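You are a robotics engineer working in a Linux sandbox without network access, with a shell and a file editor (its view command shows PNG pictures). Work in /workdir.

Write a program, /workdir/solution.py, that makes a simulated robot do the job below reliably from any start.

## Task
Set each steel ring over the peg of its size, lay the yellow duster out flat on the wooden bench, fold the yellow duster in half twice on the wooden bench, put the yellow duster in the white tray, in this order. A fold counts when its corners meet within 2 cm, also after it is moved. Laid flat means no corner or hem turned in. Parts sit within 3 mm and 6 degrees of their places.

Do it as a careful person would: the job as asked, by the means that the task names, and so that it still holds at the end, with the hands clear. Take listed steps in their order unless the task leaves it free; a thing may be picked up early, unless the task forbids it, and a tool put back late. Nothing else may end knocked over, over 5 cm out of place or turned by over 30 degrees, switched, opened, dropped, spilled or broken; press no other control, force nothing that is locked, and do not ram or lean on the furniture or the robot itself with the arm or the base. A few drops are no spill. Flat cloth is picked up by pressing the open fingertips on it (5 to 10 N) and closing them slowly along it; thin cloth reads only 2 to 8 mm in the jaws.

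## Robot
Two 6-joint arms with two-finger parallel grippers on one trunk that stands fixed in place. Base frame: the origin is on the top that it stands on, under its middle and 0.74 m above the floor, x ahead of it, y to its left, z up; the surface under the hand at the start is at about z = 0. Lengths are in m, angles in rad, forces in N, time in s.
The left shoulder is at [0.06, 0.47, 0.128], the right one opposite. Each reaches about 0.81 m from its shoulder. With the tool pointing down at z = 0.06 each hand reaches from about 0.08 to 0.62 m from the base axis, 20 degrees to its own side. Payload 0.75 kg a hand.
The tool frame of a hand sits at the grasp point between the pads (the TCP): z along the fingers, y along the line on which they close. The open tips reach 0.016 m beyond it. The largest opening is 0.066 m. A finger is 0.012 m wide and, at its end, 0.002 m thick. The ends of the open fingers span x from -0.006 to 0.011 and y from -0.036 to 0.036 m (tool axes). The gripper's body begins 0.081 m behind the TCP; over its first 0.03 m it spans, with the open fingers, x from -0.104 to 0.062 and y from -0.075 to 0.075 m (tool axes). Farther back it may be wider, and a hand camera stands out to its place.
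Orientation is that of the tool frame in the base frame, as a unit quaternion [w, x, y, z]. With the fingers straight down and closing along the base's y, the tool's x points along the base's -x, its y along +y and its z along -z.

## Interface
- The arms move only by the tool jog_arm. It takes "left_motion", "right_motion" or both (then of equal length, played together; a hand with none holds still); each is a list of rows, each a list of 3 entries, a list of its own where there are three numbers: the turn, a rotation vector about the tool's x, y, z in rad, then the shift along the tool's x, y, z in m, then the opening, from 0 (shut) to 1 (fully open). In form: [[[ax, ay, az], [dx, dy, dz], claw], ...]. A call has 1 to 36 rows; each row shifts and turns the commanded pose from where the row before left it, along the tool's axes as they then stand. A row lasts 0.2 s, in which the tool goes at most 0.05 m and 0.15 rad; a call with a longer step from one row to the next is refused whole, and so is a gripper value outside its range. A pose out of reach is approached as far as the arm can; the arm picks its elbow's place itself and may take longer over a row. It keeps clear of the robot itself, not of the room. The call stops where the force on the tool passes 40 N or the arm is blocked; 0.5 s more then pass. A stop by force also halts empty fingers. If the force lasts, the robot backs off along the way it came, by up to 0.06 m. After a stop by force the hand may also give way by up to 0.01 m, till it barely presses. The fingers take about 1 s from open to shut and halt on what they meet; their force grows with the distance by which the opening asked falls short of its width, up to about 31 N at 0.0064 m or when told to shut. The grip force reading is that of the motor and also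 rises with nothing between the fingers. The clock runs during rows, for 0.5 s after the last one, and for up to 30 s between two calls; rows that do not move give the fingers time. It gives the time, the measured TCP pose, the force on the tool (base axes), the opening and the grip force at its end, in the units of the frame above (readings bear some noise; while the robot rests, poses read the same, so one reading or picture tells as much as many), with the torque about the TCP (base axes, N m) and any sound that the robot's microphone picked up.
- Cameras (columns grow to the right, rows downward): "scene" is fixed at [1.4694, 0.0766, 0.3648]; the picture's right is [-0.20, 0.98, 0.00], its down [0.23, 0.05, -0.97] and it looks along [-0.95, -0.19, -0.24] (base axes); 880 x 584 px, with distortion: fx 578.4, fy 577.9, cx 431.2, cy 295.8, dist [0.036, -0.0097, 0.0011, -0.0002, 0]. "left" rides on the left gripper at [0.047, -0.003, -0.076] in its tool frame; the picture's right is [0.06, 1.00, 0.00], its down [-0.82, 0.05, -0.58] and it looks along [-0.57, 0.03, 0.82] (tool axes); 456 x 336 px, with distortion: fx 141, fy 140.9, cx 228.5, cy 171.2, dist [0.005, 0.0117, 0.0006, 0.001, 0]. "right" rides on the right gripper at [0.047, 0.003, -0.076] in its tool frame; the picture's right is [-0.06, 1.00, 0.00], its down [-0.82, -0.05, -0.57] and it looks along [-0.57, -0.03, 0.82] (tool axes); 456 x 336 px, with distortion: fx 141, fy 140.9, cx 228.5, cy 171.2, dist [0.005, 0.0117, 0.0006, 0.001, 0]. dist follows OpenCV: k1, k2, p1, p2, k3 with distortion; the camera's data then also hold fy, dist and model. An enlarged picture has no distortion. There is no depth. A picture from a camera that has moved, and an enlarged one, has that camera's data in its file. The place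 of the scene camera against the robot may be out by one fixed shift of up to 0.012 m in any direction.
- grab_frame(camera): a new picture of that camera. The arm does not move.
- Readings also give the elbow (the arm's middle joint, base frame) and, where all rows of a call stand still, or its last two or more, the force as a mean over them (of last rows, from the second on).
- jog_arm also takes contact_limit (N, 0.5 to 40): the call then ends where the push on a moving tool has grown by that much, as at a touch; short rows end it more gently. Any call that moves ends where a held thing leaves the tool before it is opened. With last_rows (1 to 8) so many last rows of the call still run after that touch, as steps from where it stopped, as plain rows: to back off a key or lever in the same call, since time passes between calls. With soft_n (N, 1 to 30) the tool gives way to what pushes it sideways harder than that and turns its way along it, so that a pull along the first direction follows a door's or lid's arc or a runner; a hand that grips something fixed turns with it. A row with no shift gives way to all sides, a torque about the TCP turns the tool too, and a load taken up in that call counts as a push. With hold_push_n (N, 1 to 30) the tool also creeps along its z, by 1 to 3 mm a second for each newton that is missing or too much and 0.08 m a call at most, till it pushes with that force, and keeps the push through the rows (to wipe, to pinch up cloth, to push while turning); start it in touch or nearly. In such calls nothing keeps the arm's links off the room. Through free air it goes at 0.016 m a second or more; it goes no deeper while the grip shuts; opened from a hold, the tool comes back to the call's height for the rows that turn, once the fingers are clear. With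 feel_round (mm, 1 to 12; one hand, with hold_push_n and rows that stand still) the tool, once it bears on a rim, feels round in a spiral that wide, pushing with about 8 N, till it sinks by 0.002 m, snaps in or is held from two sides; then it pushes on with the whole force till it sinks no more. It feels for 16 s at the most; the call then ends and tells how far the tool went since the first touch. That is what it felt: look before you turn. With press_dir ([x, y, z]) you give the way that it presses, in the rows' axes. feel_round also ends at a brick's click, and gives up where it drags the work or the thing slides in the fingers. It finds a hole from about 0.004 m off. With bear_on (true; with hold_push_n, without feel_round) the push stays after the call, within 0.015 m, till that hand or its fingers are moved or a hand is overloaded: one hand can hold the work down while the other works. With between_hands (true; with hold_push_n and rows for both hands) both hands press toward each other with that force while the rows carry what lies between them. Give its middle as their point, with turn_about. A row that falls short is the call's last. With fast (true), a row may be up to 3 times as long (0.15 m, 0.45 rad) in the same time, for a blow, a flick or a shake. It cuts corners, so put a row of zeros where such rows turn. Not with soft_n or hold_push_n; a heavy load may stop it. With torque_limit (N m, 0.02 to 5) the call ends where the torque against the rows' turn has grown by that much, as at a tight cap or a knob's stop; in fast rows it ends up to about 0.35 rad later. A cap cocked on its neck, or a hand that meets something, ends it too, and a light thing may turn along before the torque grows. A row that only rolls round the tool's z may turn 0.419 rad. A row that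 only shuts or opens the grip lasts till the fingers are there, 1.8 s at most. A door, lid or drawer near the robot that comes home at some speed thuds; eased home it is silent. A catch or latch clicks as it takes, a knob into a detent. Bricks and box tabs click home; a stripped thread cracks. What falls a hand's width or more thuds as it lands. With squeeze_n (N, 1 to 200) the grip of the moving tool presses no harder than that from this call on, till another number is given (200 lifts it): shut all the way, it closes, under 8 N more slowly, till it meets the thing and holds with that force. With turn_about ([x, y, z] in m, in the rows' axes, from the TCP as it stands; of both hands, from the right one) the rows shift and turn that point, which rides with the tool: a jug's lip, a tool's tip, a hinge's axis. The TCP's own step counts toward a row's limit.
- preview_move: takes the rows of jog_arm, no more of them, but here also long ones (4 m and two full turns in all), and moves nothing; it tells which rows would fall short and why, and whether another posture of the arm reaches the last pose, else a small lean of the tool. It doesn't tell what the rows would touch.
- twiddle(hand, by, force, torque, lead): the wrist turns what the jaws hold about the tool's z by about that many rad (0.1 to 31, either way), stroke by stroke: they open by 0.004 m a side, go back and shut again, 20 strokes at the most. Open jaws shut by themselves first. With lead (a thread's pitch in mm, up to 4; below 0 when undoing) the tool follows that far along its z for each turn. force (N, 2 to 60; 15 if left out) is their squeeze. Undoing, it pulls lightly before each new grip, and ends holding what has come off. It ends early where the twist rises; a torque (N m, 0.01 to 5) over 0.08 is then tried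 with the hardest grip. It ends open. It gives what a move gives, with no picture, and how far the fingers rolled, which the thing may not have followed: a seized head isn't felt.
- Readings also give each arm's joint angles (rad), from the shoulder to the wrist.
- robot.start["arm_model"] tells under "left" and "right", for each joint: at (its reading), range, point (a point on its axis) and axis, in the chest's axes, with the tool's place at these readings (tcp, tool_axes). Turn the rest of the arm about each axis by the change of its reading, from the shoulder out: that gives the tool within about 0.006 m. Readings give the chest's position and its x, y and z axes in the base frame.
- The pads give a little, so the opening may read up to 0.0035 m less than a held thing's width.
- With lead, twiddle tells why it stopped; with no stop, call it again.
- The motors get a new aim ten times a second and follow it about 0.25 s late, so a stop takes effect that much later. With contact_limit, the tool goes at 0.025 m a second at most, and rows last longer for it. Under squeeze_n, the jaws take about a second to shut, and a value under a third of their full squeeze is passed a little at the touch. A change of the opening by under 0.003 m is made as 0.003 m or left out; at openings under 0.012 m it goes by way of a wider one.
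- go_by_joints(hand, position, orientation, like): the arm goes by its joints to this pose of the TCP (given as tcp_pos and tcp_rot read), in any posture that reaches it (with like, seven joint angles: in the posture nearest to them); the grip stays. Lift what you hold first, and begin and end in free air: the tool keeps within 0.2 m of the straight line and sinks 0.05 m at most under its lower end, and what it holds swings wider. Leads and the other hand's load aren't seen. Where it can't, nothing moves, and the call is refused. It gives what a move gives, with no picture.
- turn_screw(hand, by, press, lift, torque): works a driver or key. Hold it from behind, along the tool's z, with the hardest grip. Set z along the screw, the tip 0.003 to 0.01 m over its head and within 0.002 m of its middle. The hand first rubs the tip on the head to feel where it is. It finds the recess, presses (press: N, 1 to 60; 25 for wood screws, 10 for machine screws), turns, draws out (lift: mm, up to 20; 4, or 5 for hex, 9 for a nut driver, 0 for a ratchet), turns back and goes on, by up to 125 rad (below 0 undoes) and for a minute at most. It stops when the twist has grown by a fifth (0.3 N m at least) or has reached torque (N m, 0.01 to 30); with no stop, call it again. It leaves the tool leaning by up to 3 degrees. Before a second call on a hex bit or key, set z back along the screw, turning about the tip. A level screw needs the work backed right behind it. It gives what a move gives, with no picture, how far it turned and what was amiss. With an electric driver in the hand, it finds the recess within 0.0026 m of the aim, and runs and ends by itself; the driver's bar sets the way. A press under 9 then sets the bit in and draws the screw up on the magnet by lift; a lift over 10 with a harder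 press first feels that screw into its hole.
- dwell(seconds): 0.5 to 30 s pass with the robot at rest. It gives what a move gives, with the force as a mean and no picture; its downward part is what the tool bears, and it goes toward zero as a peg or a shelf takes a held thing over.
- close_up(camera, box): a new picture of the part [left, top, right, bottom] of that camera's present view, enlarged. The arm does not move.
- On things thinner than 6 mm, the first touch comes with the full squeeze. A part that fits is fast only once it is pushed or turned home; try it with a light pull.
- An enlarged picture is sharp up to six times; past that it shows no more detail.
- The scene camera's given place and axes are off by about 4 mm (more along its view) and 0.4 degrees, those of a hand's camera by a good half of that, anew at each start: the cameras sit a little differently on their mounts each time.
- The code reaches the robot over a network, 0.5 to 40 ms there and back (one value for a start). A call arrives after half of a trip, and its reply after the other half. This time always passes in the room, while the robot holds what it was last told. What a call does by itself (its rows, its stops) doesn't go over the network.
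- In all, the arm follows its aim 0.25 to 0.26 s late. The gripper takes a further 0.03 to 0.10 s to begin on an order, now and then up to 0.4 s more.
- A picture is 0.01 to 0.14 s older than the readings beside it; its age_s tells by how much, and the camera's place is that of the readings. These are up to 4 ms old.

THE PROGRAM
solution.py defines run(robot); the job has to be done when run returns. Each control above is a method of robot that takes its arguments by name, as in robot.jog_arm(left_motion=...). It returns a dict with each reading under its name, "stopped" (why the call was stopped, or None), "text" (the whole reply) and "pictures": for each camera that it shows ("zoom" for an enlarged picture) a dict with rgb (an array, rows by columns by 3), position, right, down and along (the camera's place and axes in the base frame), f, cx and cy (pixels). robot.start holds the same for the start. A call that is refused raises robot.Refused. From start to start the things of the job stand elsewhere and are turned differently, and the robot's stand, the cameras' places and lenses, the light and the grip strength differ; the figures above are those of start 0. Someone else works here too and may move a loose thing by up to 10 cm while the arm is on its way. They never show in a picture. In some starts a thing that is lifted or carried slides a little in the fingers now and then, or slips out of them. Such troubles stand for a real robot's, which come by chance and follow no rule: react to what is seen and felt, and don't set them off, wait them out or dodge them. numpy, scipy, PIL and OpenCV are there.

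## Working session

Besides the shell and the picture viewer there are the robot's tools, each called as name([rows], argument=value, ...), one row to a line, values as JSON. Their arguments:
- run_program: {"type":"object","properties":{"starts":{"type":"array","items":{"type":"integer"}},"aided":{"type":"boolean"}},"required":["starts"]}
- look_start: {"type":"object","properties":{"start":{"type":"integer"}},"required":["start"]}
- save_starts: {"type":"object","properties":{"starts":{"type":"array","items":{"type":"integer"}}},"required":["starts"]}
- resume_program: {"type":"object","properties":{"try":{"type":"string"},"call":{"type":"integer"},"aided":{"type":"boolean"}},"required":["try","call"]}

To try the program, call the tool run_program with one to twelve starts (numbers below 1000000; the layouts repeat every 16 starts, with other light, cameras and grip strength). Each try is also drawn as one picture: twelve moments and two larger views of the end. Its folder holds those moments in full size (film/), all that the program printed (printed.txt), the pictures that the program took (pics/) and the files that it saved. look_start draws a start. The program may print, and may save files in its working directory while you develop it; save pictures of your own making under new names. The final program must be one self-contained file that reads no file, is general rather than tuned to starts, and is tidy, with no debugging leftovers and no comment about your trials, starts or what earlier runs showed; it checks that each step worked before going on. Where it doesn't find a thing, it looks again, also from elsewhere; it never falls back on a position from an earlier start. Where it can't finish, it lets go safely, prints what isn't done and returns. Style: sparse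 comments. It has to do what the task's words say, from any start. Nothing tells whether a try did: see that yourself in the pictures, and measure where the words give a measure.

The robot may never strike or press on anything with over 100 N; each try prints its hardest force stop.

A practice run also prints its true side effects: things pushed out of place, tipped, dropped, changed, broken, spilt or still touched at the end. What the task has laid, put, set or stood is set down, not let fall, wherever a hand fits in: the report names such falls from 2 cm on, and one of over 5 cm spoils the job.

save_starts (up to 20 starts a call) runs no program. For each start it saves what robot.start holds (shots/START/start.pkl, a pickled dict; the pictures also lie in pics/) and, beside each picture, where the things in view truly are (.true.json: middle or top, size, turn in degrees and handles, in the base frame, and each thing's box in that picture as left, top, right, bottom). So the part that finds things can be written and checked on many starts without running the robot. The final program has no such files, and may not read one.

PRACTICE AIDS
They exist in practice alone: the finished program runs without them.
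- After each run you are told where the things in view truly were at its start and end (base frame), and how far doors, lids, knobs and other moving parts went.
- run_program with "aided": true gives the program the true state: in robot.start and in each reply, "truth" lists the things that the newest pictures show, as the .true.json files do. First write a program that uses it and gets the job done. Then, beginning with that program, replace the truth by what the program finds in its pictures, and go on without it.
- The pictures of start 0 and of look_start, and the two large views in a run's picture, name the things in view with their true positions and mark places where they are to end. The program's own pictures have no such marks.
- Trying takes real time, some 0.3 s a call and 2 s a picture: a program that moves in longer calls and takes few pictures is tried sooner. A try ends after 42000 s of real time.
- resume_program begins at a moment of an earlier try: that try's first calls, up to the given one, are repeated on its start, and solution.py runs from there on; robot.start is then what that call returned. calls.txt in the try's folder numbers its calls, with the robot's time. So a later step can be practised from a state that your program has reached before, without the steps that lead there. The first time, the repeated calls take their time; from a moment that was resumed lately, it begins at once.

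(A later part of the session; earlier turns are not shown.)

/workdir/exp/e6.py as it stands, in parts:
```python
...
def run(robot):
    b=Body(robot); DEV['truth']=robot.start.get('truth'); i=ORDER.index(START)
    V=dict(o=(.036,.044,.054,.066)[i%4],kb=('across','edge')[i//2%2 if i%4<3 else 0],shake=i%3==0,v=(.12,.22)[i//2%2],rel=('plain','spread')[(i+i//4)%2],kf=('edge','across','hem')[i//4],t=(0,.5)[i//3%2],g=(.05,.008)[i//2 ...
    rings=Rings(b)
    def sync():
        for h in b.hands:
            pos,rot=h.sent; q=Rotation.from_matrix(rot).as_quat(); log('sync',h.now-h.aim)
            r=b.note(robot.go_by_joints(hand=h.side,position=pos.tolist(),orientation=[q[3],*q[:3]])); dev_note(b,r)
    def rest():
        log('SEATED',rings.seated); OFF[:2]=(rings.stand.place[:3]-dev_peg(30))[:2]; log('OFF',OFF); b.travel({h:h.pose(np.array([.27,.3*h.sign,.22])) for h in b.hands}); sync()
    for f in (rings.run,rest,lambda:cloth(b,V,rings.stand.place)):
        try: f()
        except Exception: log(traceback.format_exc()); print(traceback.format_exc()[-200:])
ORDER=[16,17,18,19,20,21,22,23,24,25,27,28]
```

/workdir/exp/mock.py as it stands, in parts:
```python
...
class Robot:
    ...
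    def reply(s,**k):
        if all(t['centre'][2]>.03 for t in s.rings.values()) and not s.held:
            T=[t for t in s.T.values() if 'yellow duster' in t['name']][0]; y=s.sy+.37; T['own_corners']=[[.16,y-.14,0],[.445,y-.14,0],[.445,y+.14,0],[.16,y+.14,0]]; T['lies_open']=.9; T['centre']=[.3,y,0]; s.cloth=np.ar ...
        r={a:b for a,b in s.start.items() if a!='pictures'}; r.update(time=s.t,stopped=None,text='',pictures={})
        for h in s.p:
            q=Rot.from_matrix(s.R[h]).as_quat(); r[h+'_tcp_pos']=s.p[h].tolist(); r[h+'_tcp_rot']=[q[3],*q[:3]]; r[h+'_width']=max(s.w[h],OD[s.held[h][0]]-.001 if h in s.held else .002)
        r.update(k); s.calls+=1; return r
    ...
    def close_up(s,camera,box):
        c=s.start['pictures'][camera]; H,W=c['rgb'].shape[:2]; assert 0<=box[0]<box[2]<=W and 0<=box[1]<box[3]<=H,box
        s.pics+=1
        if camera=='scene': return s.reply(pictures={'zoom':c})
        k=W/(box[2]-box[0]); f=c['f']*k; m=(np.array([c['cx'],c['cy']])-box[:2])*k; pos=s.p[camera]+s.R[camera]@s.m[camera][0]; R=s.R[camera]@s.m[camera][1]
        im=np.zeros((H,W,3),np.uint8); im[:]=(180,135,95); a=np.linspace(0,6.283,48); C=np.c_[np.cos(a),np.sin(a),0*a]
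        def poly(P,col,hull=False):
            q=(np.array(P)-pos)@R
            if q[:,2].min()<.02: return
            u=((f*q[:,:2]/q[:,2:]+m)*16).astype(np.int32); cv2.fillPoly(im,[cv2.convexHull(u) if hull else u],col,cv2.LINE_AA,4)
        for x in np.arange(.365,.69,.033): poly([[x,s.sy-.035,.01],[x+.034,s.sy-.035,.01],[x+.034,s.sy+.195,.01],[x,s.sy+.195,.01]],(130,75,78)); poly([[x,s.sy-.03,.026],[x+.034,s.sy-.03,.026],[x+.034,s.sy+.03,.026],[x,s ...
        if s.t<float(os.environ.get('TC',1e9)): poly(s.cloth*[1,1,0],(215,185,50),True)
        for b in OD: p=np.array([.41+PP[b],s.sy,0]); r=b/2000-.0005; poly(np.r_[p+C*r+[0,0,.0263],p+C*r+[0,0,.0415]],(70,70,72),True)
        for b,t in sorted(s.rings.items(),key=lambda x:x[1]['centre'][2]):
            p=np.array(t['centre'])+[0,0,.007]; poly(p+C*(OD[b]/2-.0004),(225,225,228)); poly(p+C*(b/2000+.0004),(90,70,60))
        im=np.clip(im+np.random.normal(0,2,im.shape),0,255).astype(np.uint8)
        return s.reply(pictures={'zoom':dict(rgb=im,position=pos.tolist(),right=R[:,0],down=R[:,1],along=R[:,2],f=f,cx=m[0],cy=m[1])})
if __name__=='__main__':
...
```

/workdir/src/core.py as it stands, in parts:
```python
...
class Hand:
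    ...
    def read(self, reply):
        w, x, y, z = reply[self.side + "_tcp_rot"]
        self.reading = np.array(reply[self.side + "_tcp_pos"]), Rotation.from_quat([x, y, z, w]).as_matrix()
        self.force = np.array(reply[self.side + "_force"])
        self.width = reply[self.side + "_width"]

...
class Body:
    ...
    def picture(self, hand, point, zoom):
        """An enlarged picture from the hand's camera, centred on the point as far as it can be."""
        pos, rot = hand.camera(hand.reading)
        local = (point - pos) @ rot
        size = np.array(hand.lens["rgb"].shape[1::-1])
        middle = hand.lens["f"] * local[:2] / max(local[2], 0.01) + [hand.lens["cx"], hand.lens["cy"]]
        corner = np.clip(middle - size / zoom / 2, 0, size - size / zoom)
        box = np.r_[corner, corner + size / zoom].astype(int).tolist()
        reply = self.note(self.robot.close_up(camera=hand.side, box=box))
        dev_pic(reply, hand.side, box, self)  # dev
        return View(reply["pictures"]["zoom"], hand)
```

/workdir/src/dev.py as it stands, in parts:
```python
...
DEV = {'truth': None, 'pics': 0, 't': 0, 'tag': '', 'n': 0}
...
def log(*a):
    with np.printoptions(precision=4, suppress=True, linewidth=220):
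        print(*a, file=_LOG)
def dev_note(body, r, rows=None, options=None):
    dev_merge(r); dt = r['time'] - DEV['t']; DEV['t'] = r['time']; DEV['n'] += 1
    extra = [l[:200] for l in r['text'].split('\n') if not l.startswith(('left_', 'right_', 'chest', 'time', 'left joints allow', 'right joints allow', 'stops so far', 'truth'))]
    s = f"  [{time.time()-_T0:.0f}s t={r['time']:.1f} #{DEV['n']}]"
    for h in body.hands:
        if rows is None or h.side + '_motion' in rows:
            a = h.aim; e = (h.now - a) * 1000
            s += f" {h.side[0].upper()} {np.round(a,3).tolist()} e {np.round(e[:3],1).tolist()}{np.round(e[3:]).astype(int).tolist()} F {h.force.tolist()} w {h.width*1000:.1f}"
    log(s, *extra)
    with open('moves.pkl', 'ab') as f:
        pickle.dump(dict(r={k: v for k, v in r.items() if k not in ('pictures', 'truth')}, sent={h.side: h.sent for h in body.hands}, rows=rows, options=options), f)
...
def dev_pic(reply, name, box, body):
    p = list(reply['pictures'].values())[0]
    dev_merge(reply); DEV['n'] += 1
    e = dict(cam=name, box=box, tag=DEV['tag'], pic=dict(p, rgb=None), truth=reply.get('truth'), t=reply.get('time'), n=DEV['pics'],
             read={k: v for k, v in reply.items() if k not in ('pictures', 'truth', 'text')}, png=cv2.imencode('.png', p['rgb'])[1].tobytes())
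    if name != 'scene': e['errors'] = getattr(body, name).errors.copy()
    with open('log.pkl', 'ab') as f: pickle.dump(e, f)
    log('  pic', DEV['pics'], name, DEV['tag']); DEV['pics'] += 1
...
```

```bash
cd /workdir; sed -i 's/reply = self.note(self.robot.close_up(camera=hand.side, box=box))/reply = self.robot.close_up(camera=hand.side, box=box)/' src/core.py
python3 - <<'E'
s=open('/workdir/src/dev.py').read()
s=s.replace("read={k: v for k, v in reply.items() if k not in ('pictures', 'truth', 'text')}","read=DEV.get('read')").replace("t=reply.get('time')","t=DEV['t']")
s=s.replace("DEV['n'] += 1\n    extra","DEV['n'] += 1\n    DEV['read'] = {k: v for k, v in r.items() if k not in ('pictures', 'truth', 'text')}\n    if DEV['t'] > DEV.get('limit', 1e9): raise SystemExit\n    extra")
open('/workdir/src/dev.py','w').write(s)
s=open('/workdir/exp/mock.py').read()
s=s.replace("return s.reply(pictures={'zoom':c})","return dict(pictures={'zoom':c},text='',stopped=None,truth=s.reply()['truth'])").replace("return s.reply(pictures={'zoom':dict(","return dict(text='',stopped=None,truth=s.reply()['truth'],pictures={'zoom':dict(")
open('/workdir/exp/mock.py','w').write(s)
s=open('/workdir/exp/e6.py').read()
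s=s.replace("        except Exception: log(traceback.format_exc()); print(traceback.format_exc()[-200:])","        except SystemExit: return\n        except Exception: log(traceback.format_exc()); print(traceback.format_exc()[-100:])")
open('/workdir/exp/e6.py','w').write(s)
E
(cat src/core.py src/dev.py src/see.py src/rings.py exp/e6.py; echo "DEV['limit']=62") > solution.py; python3 exp/mock.py 17
```

```text
17 time 62 calls 83 pics 35 cpu 9 rings 6
```

run_program(starts=[17], aided=true)

```text
start 17: the program ran to its end; ended at 63 s after 63 calls; force stops 0; side effects: none; picture: runs/009_start17/film.png
truly, at the start (base frame, m): eight millimetre setting ring middle [0.706, -0.071, 0.007], turned -20.0 degrees; twelve millimetre setting ring middle [0.714, -0.162, 0.007], turned 120.0 degrees; sixteen millimetre setting ring middle [0.546, -0.191, 0.017], turned -34.0 degrees; twenty millimetre setting ring middle [0.369, -0.235, 0.017], turned 174.0 degrees; twenty-four millimetre setting ring middle [0.433, -0.091, 0.013], turned -27.0 degrees; thirty millimetre setting ring middle [0.617, -0.052, 0.007], turned -29.0 degrees; yellow duster middle [0.513, 0.066, 0.019], its own corners [[0.511, -0.01, 0.002], [0.43, 0.081, 0.004], [0.46, 0.119, 0.001], [0.616, 0.117, 0.001]], 27% lying open; wooden bench top [0.335, -0.05, 0.0], turned 90.0 degrees; white tray top [0.585, 0.37, 0.003], turned 90.0 degrees; blue t-shirt middle [0.338, -0.522, 0.044], its own corners (two of the hem, then the upper outer ends) [[0.33, -0.428, 0.003], [0.356, -0.532, 0.002], [0.209, -0.441, 0.012], [0.397, -0.453, 0.001]], the middle of its top edge [0.306, -0.632, 0.005], 12% lying open; ring stand middle [0.53, -0.3, 0.027], turned 90.0 degrees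; duster tray middle [0.585, 0.37, 0.011], turned 90.0 degrees
truly, at the end (base frame, m): eight millimetre setting ring middle [0.706, -0.071, 0.007], turned -20.0 degrees; twelve millimetre setting ring middle [0.714, -0.162, 0.007], turned 120.0 degrees; sixteen millimetre setting ring middle [0.546, -0.191, 0.017], turned -34.0 degrees; twenty millimetre setting ring middle [0.369, -0.235, 0.017], turned 174.0 degrees; twenty-four millimetre setting ring middle [0.472, -0.3, 0.033], turned -98.0 degrees; thirty millimetre setting ring middle [0.617, -0.052, 0.007], turned -29.0 degrees; yellow duster middle [0.513, 0.066, 0.019], its own corners [[0.511, -0.01, 0.002], [0.43, 0.081, 0.004], [0.46, 0.119, 0.001], [0.616, 0.117, 0.001]], 27% lying open; wooden bench top [0.335, -0.05, 0.0], turned 90.0 degrees; white tray top [0.585, 0.37, 0.003], turned 90.0 degrees; red kit board middle [0.53, -0.22, 0.008], turned 90.0 degrees; ring stand middle [0.53, -0.3, 0.027], turned 90.0 degrees; duster tray middle [0.585, 0.37, 0.011], turned 90.0 degrees; blue t-shirt middle [0.338, -0.522, 0.044], its own corners (two of the hem, then the upper outer ends) [[0.33, -0.428, 0.003], [0.356, -0.532, 0.002], [0.209, -0.441, 0.012], [0.397, -0.453, 0.001]], the middle of its top edge [0.306, -0.632, 0.005], 12% lying open; vee block middle [0.485, -0.2, -0.351], turned 90.0 degrees; riser block middle [0.485, -0.132, -0.359], turned 90.0 degrees; dowel pin middle [0.5, -0.065, -0.348], turned 90.0 degrees
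Trying again: a finger came down on something
```

```bash
cd /workdir; grep -v -E "pic [0-9]|errors" runs/009_start17/log.txt | cut -c1-200 | tail -n +14
```

```text
   ring 24 [ 0.4349 -0.0861  0.0207] 15 0.91
   ring 12 [ 0.3928 -0.4587  0.0153] 30 0.23
   survey misses [0.277  0.6172] 13
MARKS stand [ 0.4132 -0.2963  0.043   0.0038] {16: [1.0, 5.0, -2.0], 30: [-0.0, 4.0, 3.0], 20: [1.0, 4.0, -4.0], 8: [-1.0, 3.0, 5.0], 24: [-1.0, 7.0, -0.0]}
  [42s t=12.2 #13] R [0.51, -0.205, 0.261, 0.532, 0.24, 0.0] e [-2.3, -0.7, -8.4][-2, -17, -24] F [-10.6, -4.7, -6.6] w 66.0
   pegs {20: 0.79, 16: 0.79, 12: 0.79, 8: 0.71}
   ring 16 [ 0.5456 -0.1871  0.0257] 4 0.96
   ring 24 [ 0.4332 -0.087   0.0236] 16 0.95
   ring 12 [ 0.7121 -0.1576  0.0189] 2 0.89
   ring 8 [ 0.7038 -0.068   0.0191] 2 0.88
   survey misses [0.307  0.8279] 21
MARKS stand [ 0.4107 -0.2953  0.043  -0.0017] {16: [-1.0, 5.0, -1.0], 30: [-2.0, 4.0, 3.0], 20: [-1.0, 5.0, -2.0], 8: [-2.0, 3.0, 4.0], 24: [-1.0, 7.0, 0.0], 12: [-3.0, 5.0, 5.0]}
  [57s t=16.0 #19] R [0.37, -0.068, 0.266, 0.913, 0.16, -0.0] e [-0.0, 0.2, -8.5][0, -21, -18] F [-7.3, -9.8, -6.5] w 66.0
   pegs {}
   ring 16 [ 0.5469 -0.186   0.0202] 3 0.93
   ring 24 [ 0.4314 -0.0833  0.019 ] 14 0.94
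   survey misses [0.3031 0.9173] 23
MARKS stand [ 0.4097 -0.2963  0.043  -0.0002] {16: [-2.0, 4.0, -1.0], 30: [-3.0, 3.0, 3.0], 20: [-2.0, 4.0, -2.0], 8: [-4.0, 3.0, 4.0], 24: [-2.0, 6.0, -0.0], 12: [-4.0, 4.0, 4.0]}
  [71s t=19.8 #23] L [0.495, 0.046, 0.226, -1.4, 0.56, -0.0] e [-2.8, -3.0, -0.8][7, -7, -8] F [-6.7, 4.3, -2.0] w 66.0 R [0.27, -0.3, 0.22, 0.681, -0.0, -0.0] e [1.5, 0.6, -3.9][-2, -10, -18] F [3.6,
   pegs {}
   ring 30 [ 0.6199 -0.048   0.0151] 1 0.91
   ring 16 [ 0.5543 -0.1904  0.0258] 1 0.88
   ring 24 [ 0.4368 -0.0916  0.0218] 17 0.93
   ring 8 [ 0.7108 -0.0634  0.0158] 3 0.88
   survey misses [0.3258 0.882 ] 27
MARKS stand [ 0.4094 -0.2962  0.043   0.0009] {16: [-2.0, 5.0, -1.0], 30: [-3.0, 5.0, 1.0], 20: [-2.0, 4.0, -2.0], 8: [-2.0, 5.0, 2.0], 24: [-3.0, 6.0, 0.0], 12: [-5.0, 5.0, 5.0]}
  [88s t=24.2 #29] L [0.269, 0.021, 0.267, -0.6, 0.12, -0.0] e [-0.1, 0.3, -0.3][-6, -1, 9] F [-4.2, 10.6, -4.9] w 66.0
   pegs {}
   ring 24 [ 0.4297 -0.0863  0.0234] 17 0.93
   ring 16 [ 0.5462 -0.1898  0.0259] 2 0.93
   ring 20 [ 0.5982 -0.0486  0.0278] 8 0.46
   survey misses [0.3292 0.8441] 30
MARKS stand [ 0.4081 -0.2964  0.043   0.0021] {16: [-4.0, 4.0, -0.0], 30: [-5.0, 5.0, 1.0], 20: [229.0, 187.0, -2.0], 8: [-4.0, 5.0, 1.0], 24: [-5.0, 6.0, 0.0], 12: [-6.0, 5.0, 4.0]}
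  [104s t=28.1 #34] L [0.27, 0.3, 0.22, -0.681, -0.0, 0.0] e [-0.6, -3.1, -1.2][4, -2, -1] F [4.1, -4.8, 2.4] w 66.0 R [0.438, -0.075, 0.111, 0.808, 0.0, -0.0] e [3.2, -4.9, -8.6][-11, -20, -20] F [-1
   ring 24 [ 0.4278 -0.0856  0.0185] 14 0.95
   survey misses [0.3517 0.9234] 31
GRASP right 24 [ 0.4281 -0.0876  0.0133] tilt 14 swing 50 tool -14 err [-4.9  3.4  0.3] 16
  [113s t=30.7 #36] R [0.428, -0.085, 0.07, 1.677, -0.239, -0.0] e [2.2, -2.9, -5.5][-12, -18, -4] F [1.9, 2.6, 1.9] w 66.0
  [118s t=32.1 #37] R [0.429, -0.085, 0.058, 1.687, -0.221, -0.004] e [3.3, -5.2, -9.7][1, -29, 1] F [4.7, 4.7, 0.6] w 66.0
  [121s t=32.9 #38] R [0.425, -0.08, 0.054, 1.676, -0.209, -0.001] e [3.3, -4.8, -8.7][5, -31, -2] F [4.6, 5.6, 1.6] w 66.0
   ease [ 0.0517  0.4344  0.9824  3.6238 -1.4759 -3.0606]
  [123s t=33.8 #39] R [0.425, -0.08, 0.034, 1.676, -0.209, -0.001] e [3.5, -3.8, -2.4][2, -23, -9] F [1.5, 0.7, 2.3] w 66.0
  [125s t=34.5 #40] R [0.425, -0.08, 0.074, 1.676, -0.209, -0.001] e [0.8, -6.9, -20.7][-1, -45, 13] F [-2.4, -2.0, -3.1] w 66.0
TROUBLE a finger came down on something
  [131s t=37.3 #41] R [0.437, -0.076, 0.111, 0.807, 0.0, -0.0] e [-0.5, -1.9, -19.8][13, -38, -22] F [11.8, 11.6, 0.4] w 66.0
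   ring 24 [ 0.4275 -0.0861  0.0189] 14 0.95
   survey misses [0.3463 0.9237] 32
GRASP right 24 [ 0.4277 -0.0878  0.0123] tilt 14 swing 50 tool -14 err [-5.3  3.2 -0.7] 16
  [139s t=40.0 #43] R [0.427, -0.085, 0.069, 1.678, -0.241, -0.0] e [0.9, -4.5, -7.0][-7, -22, 0] F [-4.2, -4.7, -0.1] w 66.0
  [142s t=41.3 #44] R [0.43, -0.083, 0.058, 1.683, -0.219, -0.007] e [2.5, -3.8, -5.5][0, -22, -5] F [-1.2, -1.9, 0.9] w 66.0
  [145s t=42.2 #45] R [0.425, -0.082, 0.049, 1.678, -0.218, 0.005] e [3.4, -4.1, -3.7][-3, -25, -12] F [0.6, 1.6, 2.5] w 66.0
   ease [ 0.8432 -0.3425  1.8126 -2.9055 -2.2547 -6.5339]
  [147s t=43.1 #46] R [0.425, -0.082, 0.028, 1.678, -0.218, 0.005] e [1.9, -4.0, -4.3][3, -18, -7] F [1.5, 1.4, 1.9] w 66.0
  [154s t=44.8 #47] R [0.425, -0.082, 0.028, 1.678, -0.218, 0.005] e [1.4, -4.3, -6.0][3, -24, -3] F [-6.7, -8.4, 1.7] w 46.2
  [166s t=48.4 #48] R [0.514, -0.277, 0.107, 0.401, -0.002, -0.0] e [0.1, -2.0, -15.3][9, -30, -17] F [8.5, 5.2, -1.8] w 45.9
   peg [-1.326   0.1681  0.    ] 0.7
   survey misses [0.3597 1.0075] 33
HELD 24 score 0.92 was [-0.5 -1.2 10.4] -0.1 seen [-1.6  0.2 10.6] 2.3 lean [-2.5  3.4] relerr [-0.5 -0.5 -0.4] ringz -0.4 tilt 7
  [172s t=49.7 #50] R [0.466, -0.297, 0.09, 0.403, 0.019, -0.0] e [3.1, -1.3, -11.2][5, -25, -16] F [8.5, 3.9, -3.0] w 45.9
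  [178s t=51.1 #51] R [0.465, -0.299, 0.082, 0.4, 0.05, 0.01] e [3.1, -3.6, 0.3][6, -3, -20] F [0.9, 0.8, 1.8] w 45.9
  [181s t=51.8 #52] R [0.463, -0.294, 0.064, 0.397, 0.022, 0.02] e [3.2, -4.5, 0.9][3, 1, -17] F [1.2, -0.2, 1.1] w 45.9
   ease [ 0.1597 -0.8809  0.5157 -3.1797  3.7935  2.9546]
  [186s t=53.4 #53] R [0.465, -0.296, 0.07, 0.403, 0.024, 0.011] e [3.1, -4.5, 0.1][7, 2, -19] F [1.5, 0.2, 0.7] w 45.9
  [190s t=54.1 #54] R [0.463, -0.293, 0.064, 0.395, 0.017, 0.019] e [3.6, -4.9, 0.9][8, -1, -23] F [2.5, -0.1, 1.5] w 45.9
   ease [ 0.5522 -0.4044  0.8387  0.7847 -3.7616 -3.7571]
OVER 24 [ 0.9  0.  13. ] 4
  [193s t=54.9 #55] R [0.463, -0.293, 0.058, 0.395, 0.017, 0.019] e [3.7, -4.4, 1.4][6, 1, -22] F [1.6, 0.2, 1.3] w 45.9
   sunk [ 0.569   0.0893 -4.6747 -1.3055 -1.3918 -2.2768]
  [196s t=55.6 #56] R [0.463, -0.293, 0.052, 0.395, 0.017, 0.019] e [3.4, -4.3, 1.0][6, 1, -22] F [1.3, 0.2, 0.7] w 45.9
   sunk [  0.2889   0.1782 -11.0815  -1.4526  -1.3961  -2.3619]
  [199s t=56.4 #57] R [0.463, -0.293, 0.046, 0.395, 0.017, 0.019] e [3.4, -4.5, 0.9][8, 1, -22] F [1.3, 0.9, 1.6] w 45.9
   sunk [  0.3081  -0.028  -17.188    0.3745  -1.3953  -2.4189]
  [202s t=57.3 #58] R [0.463, -0.293, 0.046, 0.395, 0.017, 0.019] e [3.3, -4.5, 0.6][-1, 1, -22] F [1.8, 0.0, 1.3] w 58.9
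  [206s t=58.4 #59] R [0.477, -0.292, 0.11, 0.403, -0.0, -0.0] e [-2.3, -3.6, -9.4][0, -24, -14] F [-3.6, 0.2, -3.1] w 58.9
PLACED 24 score 0.94 off [ 0.1 -0.3] z 44.5 tilt 2.5 true [  0.9   0.  -10. ] 0
  [215s t=60.9 #61] R [0.55, -0.182, 0.115, 0.532, 0.04, -0.0] e [-1.4, -3.9, -5.9][-4, -18, -16] F [-13.7, -7.9, -2.7] w 65.8
   ring 16 [ 0.5405 -0.1871  0.0251] 4 0.96
   survey misses [0.3617 1.0054] 34
   survey misses [0.3639 1.0034] 34
GRASP right 16 [ 0.5408 -0.187   0.017 ] tilt 0 swing 0 tool 0 err [-5.2  4.   0. ] 0
```

```bash
cd /workdir && ls -la . src exp && cat src/core.py
```

```text
.:
total 100
drwxr-xr-x  8 agent agent  4096 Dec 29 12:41 .
drwxr-xr-x 22 root  root   4096 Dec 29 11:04 ..
drwxr-xr-x  2 agent agent  4096 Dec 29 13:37 exp
drwxr-xr-x  2 agent agent  4096 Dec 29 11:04 pics
drwxr-xr-x 44 agent agent  4096 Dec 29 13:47 runs
drwxr-xr-x 18 agent agent  4096 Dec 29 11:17 shots
-rw-r--r--  1 agent agent 59896 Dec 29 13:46 solution.py
drwxr-xr-x  2 agent agent  4096 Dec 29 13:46 src
drwxr-xr-x  3 agent agent  4096 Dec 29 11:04 start0
-rw-r--r--  1 agent agent   715 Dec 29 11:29 tools_m.py

exp:
total 84
drwxr-xr-x 2 agent agent  4096 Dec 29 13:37 .
drwxr-xr-x 8 agent agent  4096 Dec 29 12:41 ..
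-rw-r--r-- 1 agent agent  1245 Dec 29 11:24 e1.py
-rw-r--r-- 1 agent agent  1022 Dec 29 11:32 e2.py
-rw-r--r-- 1 agent agent  1168 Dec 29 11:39 e3.py
-rw-r--r-- 1 agent agent  2315 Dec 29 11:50 e4.py
-rw-r--r-- 1 agent agent 10765 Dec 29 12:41 e5.py
-rw-r--r-- 1 agent agent 12810 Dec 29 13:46 e6.py
-rw-r--r-- 1 agent agent  2068 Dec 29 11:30 fit0.py
-rw-r--r-- 1 agent agent  5123 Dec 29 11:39 lib0.py
-rw-r--r-- 1 agent agent  5843 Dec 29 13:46 mock.py
-rw-r--r-- 1 agent agent   862 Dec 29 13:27 off.py
-rw-r--r-- 1 agent agent  1360 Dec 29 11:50 util.py
-rw-r--r-- 1 agent agent  3413 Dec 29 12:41 x.py

src:
total 76
drwxr-xr-x 2 agent agent  4096 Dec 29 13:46 .
drwxr-xr-x 8 agent agent  4096 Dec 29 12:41 ..
-rw-r--r-- 1 agent agent 11122 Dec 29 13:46 core.py
-rw-r--r-- 1 agent agent  5648 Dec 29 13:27 core_old.py
-rw-r--r-- 1 agent agent  5134 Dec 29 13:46 dev.py
-rw-r--r-- 1 agent agent 15320 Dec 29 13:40 rings.py
-rw-r--r-- 1 agent agent 15494 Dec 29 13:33 see.py
-rw-r--r-- 1 agent agent  7651 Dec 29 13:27 see_old.py
import cv2
import numpy as np
from scipy.ndimage import gaussian_filter1d, maximum_filter
from scipy.optimize import least_squares
from scipy.spatial.transform import Rotation

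UP = np.array([0.0, 0.0, 1.0])
DOWN = np.diag([-1.0, 1.0, -1.0])
TIP = 0.016
JAW = 0.066
UPPER_ARM, FOREARM, WRIST = 0.306, 0.3, 0.2
# Expected errors of an arm: six joint offsets, its base's shift, its camera's turn and shift.
ARM_ERRORS = np.r_[[0.011] * 3, [0.035] * 3, [0.004] * 3, [0.005] * 3, [0.002] * 3]


class Trouble(Exception):
    """A step could not be done."""


def turn(vector):
    return Rotation.from_rotvec(vector).as_matrix()


def turn_of(matrix):
    return Rotation.from_matrix(matrix).as_rotvec()


def norm(v):
    return np.linalg.norm(v, axis=-1)


def unit(v):
    return v / np.maximum(norm(v), 1e-9)[..., None]


def wrap(angle):
    return (angle + np.pi) % (2 * np.pi) - np.pi


def heading(v):
    return np.arctan2(v[1], v[0])


def level(angle):
    return np.array([np.cos(angle), np.sin(angle), 0.0])


def at(point, z):
    return np.array([point[0], point[1], z])


def moved(pose, shift):
    return np.r_[pose[:3] + shift, pose[3:]]


def axes_of(pose):
    """Tool axes of a pose [x, y, z, yaw, tilt, roll]; tilt points the fingers ahead."""
    return Rotation.from_euler("ZYX", [pose[3], -pose[4], pose[5]]).as_matrix() @ DOWN


def eye(distance, angle=0.09):
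    """A point in the hand camera's clear view, in tool axes."""
    return np.array([0.047 - distance * np.sin(angle), 0.0, distance * np.cos(angle) - 0.076])


class Hand:
    """One arm. Poses are true ones; `errors` ties them to what the motors read."""

    def __init__(self, side, start):
        self.side = side
        self.sign = 1 if side == "left" else -1
        self.shoulder = np.array(start["chest position"]) + start["arm_model"][side]["point"][1]
        self.errors = np.zeros(len(ARM_ERRORS))
        self.read(start)
        self.sent = self.reading
        self.grip = 1.0
        self.lens = start["pictures"][side]
        pos, rot = self.reading
        axes = np.c_[self.lens["right"], self.lens["down"], self.lens["along"]]
        self.mount = (self.lens["position"] - pos) @ rot, Rotation.from_matrix(rot.T @ axes).as_matrix()

    def read(self, reply):
        w, x, y, z = reply[self.side + "_tcp_rot"]
        self.reading = np.array(reply[self.side + "_tcp_pos"]), Rotation.from_quat([x, y, z, w]).as_matrix()
        self.force = np.array(reply[self.side + "_force"])
        self.width = reply[self.side + "_width"]

    def joints(self, pos, rot):
        """Points and axes of the six joints."""
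        wrist = pos - WRIST * rot[:, 2]
        span = wrist - self.shoulder
        side = level(heading(span) + np.pi / 2)
        lift = np.arccos(min(1.0, (UPPER_ARM ** 2 + span @ span - FOREARM ** 2) / (2 * UPPER_ARM * norm(span))))
        elbow = self.shoulder + UPPER_ARM * turn(-lift * side) @ unit(span)
        fore = unit(wrist - elbow)
        return (np.array([self.shoulder, self.shoulder, elbow, wrist, wrist, wrist]),
                np.array([UP, side, side, fore, unit(np.cross(fore, rot[:, 2])), rot[:, 2]]))

    def true(self, pos, rot):
        points, axes = self.joints(pos, rot)
        shifted = pos
        for point, axis, offset in zip(points[::-1], axes[::-1], self.errors[5::-1]):
            swing = turn(axis * offset)
            shifted, rot = point + swing @ (shifted - point), swing @ rot
        return shifted + self.errors[6:9], rot

    def as_read(self, pose):
        wanted = axes_of(pose)
        pos, rot = pose[:3], wanted
        for _ in range(3):
            true_pos, true_rot = self.true(pos, rot)
            pos, rot = pos + pose[:3] - true_pos, wanted @ true_rot.T @ rot
        return pos, rot

    def pose_of(self, reading):
        pos, rot = self.true(*reading)
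        yaw, pitch, roll = Rotation.from_matrix(rot @ DOWN).as_euler("ZYX")
        return np.r_[pos, self.bearing(pos) + wrap(yaw - self.bearing(pos)), -pitch, roll]

    @property
    def now(self):
        return self.pose_of(self.reading)

    @property
    def aim(self):
        return self.pose_of(self.sent)

    def camera(self, reading):
        pos, rot = self.true(*reading)
        return pos + rot @ (self.mount[0] + self.errors[12:]), rot @ turn(self.errors[9:12]) @ self.mount[1]

    def bearing(self, point):
        return heading(np.asarray(point)[:2] - self.shoulder[:2])

    def reaches(self, pose, spare=0.012):
        pos, rot = self.as_read(pose)
        points, axes = self.joints(pos, rot)
        return (norm(points[3] - self.shoulder) < UPPER_ARM + FOREARM - spare
                and points[2, 2] - self.shoulder[2] > 0.048 + spare
                and axes[3] @ axes[5] > np.cos(2.19 - 6 * spare))

    def pose(self, point, yaw=None, tilt=0.0, spot=(0.0, 0.0, 0.0), spare=0.012):
        """A pose with the tool's spot at the point, tilted further where the arm would not reach."""
        bearing = self.bearing(point)
        yaw = bearing if yaw is None else bearing + wrap(yaw - bearing)
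        for extra in np.arange(0, 1.3, 0.04) * np.sign(np.cos(yaw - bearing)):
            pose = np.r_[point, yaw, tilt + extra, 0.0]
            pose[:3] -= axes_of(pose) @ spot
            if self.reaches(pose, spare):
                return pose
        raise Trouble(f"the {self.side} hand does not reach {np.round(point, 2)}")

    def rates(self, pose):
        """Change of the pose with each joint."""
        points, axes = self.joints(*self.as_read(pose))
        angles = np.c_[UP, -level(pose[3] + np.pi / 2), -axes_of(pose)[:, 0]]
        return np.r_[np.cross(axes, pose[:3] - points).T, np.linalg.solve(angles, axes.T)]

    def row(self, pose, grip):
        """The row from the commanded pose to this one, drawn in where it lies beyond the arm's length."""
        last_pos, last_rot = self.sent
        pos, rot = self.as_read(pose)
        span = pos - WRIST * rot[:, 2] - self.shoulder
        furthest = np.sqrt(max(0.01, (UPPER_ARM + FOREARM - 0.0015) ** 2 - span[2] ** 2))
        pos = pos - max(0.0, norm(span[:2]) - furthest) * level(heading(span))
        self.sent, self.grip = (pos, rot), float(grip)
        return [turn_of(last_rot.T @ rot).tolist(), ((pos - last_pos) @ last_rot).tolist(), self.grip]


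class Body:
    """Moves the hands, keeps track of their commanded poses and takes their pictures."""

    def __init__(self, robot):
        self.robot = robot
        self.left = Hand("left", robot.start)
        self.right = Hand("right", robot.start)
        self.hands = (self.left, self.right)

    def other(self, hand):
        return self.right if hand is self.left else self.left

    def note(self, reply):
        for hand in self.hands:
            hand.read(reply)
        return reply

    def play(self, tracks, **options):
        """Runs {hand: [(pose, grip), ...]}, a row an entry. False if it did not run as asked."""
        for first in range(0, len(next(iter(tracks.values()))), 36):
            rows = {hand.side + "_motion": [hand.row(*step) for step in track[first:first + 36]]
                    for hand, track in tracks.items()}
            reply = self.note(self.robot.jog_arm(**rows, **options))
            dev_note(self, reply, rows, options)  # dev
            if reply["stopped"] or "out of reach" in reply["text"]:
                for hand in tracks:
                    hand.sent = hand.reading
                return False
        return True

    def move(self, goals, speed=0.22, grip=None, hold=0, **options):
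        """Moves {hand: pose or list of poses} together on straight legs."""
        paths = {hand: np.vstack([hand.aim, poses]) for hand, poses in goals.items()}
        tracks = {hand: [] for hand in goals}
        for leg in range(1, len(next(iter(paths.values())))):
            steps = [path[leg] - path[leg - 1] for path in paths.values()]
            rows = int(max(max(norm(step[:3]) / (0.2 * speed), norm(step[3:]) / 0.125) for step in steps)) + 1
            for hand, path in paths.items():
                opening = hand.grip if grip is None else min(1.0, grip / JAW)
                tracks[hand] += [(pose, opening) for pose in np.linspace(path[leg - 1], path[leg], rows + 1)[1:]]
        return self.play({hand: track + track[-1:] * hold for hand, track in tracks.items()}, **options)

    def shift(self, hand, shift, **options):
        return self.move({hand: moved(hand.aim, shift)}, **options)

    def travel(self, goals, height=0.09, **options):
        """Goes to {hand: pose} at no less than the height, and makes up for a stop on the way."""
        def raised(pose):
            return moved(pose, max(0.0, height - pose[2]) * UP)

        for _ in range(3):
            legs = {hand: [raised(hand.aim), raised(goal), goal] for hand, goal in goals.items()}
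            self.move(legs, **options)
            if all(norm((hand.now - goal)[:3]) < 0.03 for hand, goal in goals.items()):
                return
            for hand in goals:
                hand.sent = hand.reading
        raise Trouble("an arm is held up")

    def alone(self, hand, goal, height, **options):
        """Travels with one hand while the other gets out of the way."""
        other = self.other(hand)
        rest = other.pose(np.array([0.27, 0.3 * other.sign, 0.22]))
        if other.sign * other.aim[1] > 0.22:
            self.travel({hand: goal}, height, **options)
        elif hand.width < hand.grip * JAW + 0.005:
            self.travel({other: rest, hand: goal}, height, **options)
        else:
            self.travel({other: rest})
            self.travel({hand: goal}, height, **options)

    def ease(self, hand, goal, tolerance, **options):
        """Comes down on a pose with each joint's friction taken up the way that a further descent needs."""
        rates = hand.rates(goal)
        sinking = np.linalg.solve(rates, [0, 0, -1, 0, 0, 0])
        back = -rates @ (0.4 * sinking + np.where(sinking < -0.1, -1.0, 1.0))
        for _ in range(4):
            lead = goal + hand.aim - hand.now
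            self.move({hand: [lead + 0.026 * back, lead + 0.026 * back, lead + 0.006 * back]}, speed=0.12, **options)
            self.move({hand: goal + hand.aim - hand.now})
            log('   ease', (hand.now - goal) * 1000)  # dev
            if norm((hand.now - goal)[:3] * [1, 1, 0.4]) < tolerance:
                return True
        return False

    def picture(self, hand, point, zoom):
        """An enlarged picture from the hand's camera, centred on the point as far as it can be."""
        pos, rot = hand.camera(hand.reading)
        local = (point - pos) @ rot
        size = np.array(hand.lens["rgb"].shape[1::-1])
        middle = hand.lens["f"] * local[:2] / max(local[2], 0.01) + [hand.lens["cx"], hand.lens["cy"]]
        corner = np.clip(middle - size / zoom / 2, 0, size - size / zoom)
        box = np.r_[corner, corner + size / zoom].astype(int).tolist()
        reply = self.robot.close_up(camera=hand.side, box=box)
        dev_pic(reply, hand.side, box, self)  # dev
        return View(reply["pictures"]["zoom"], hand)
```

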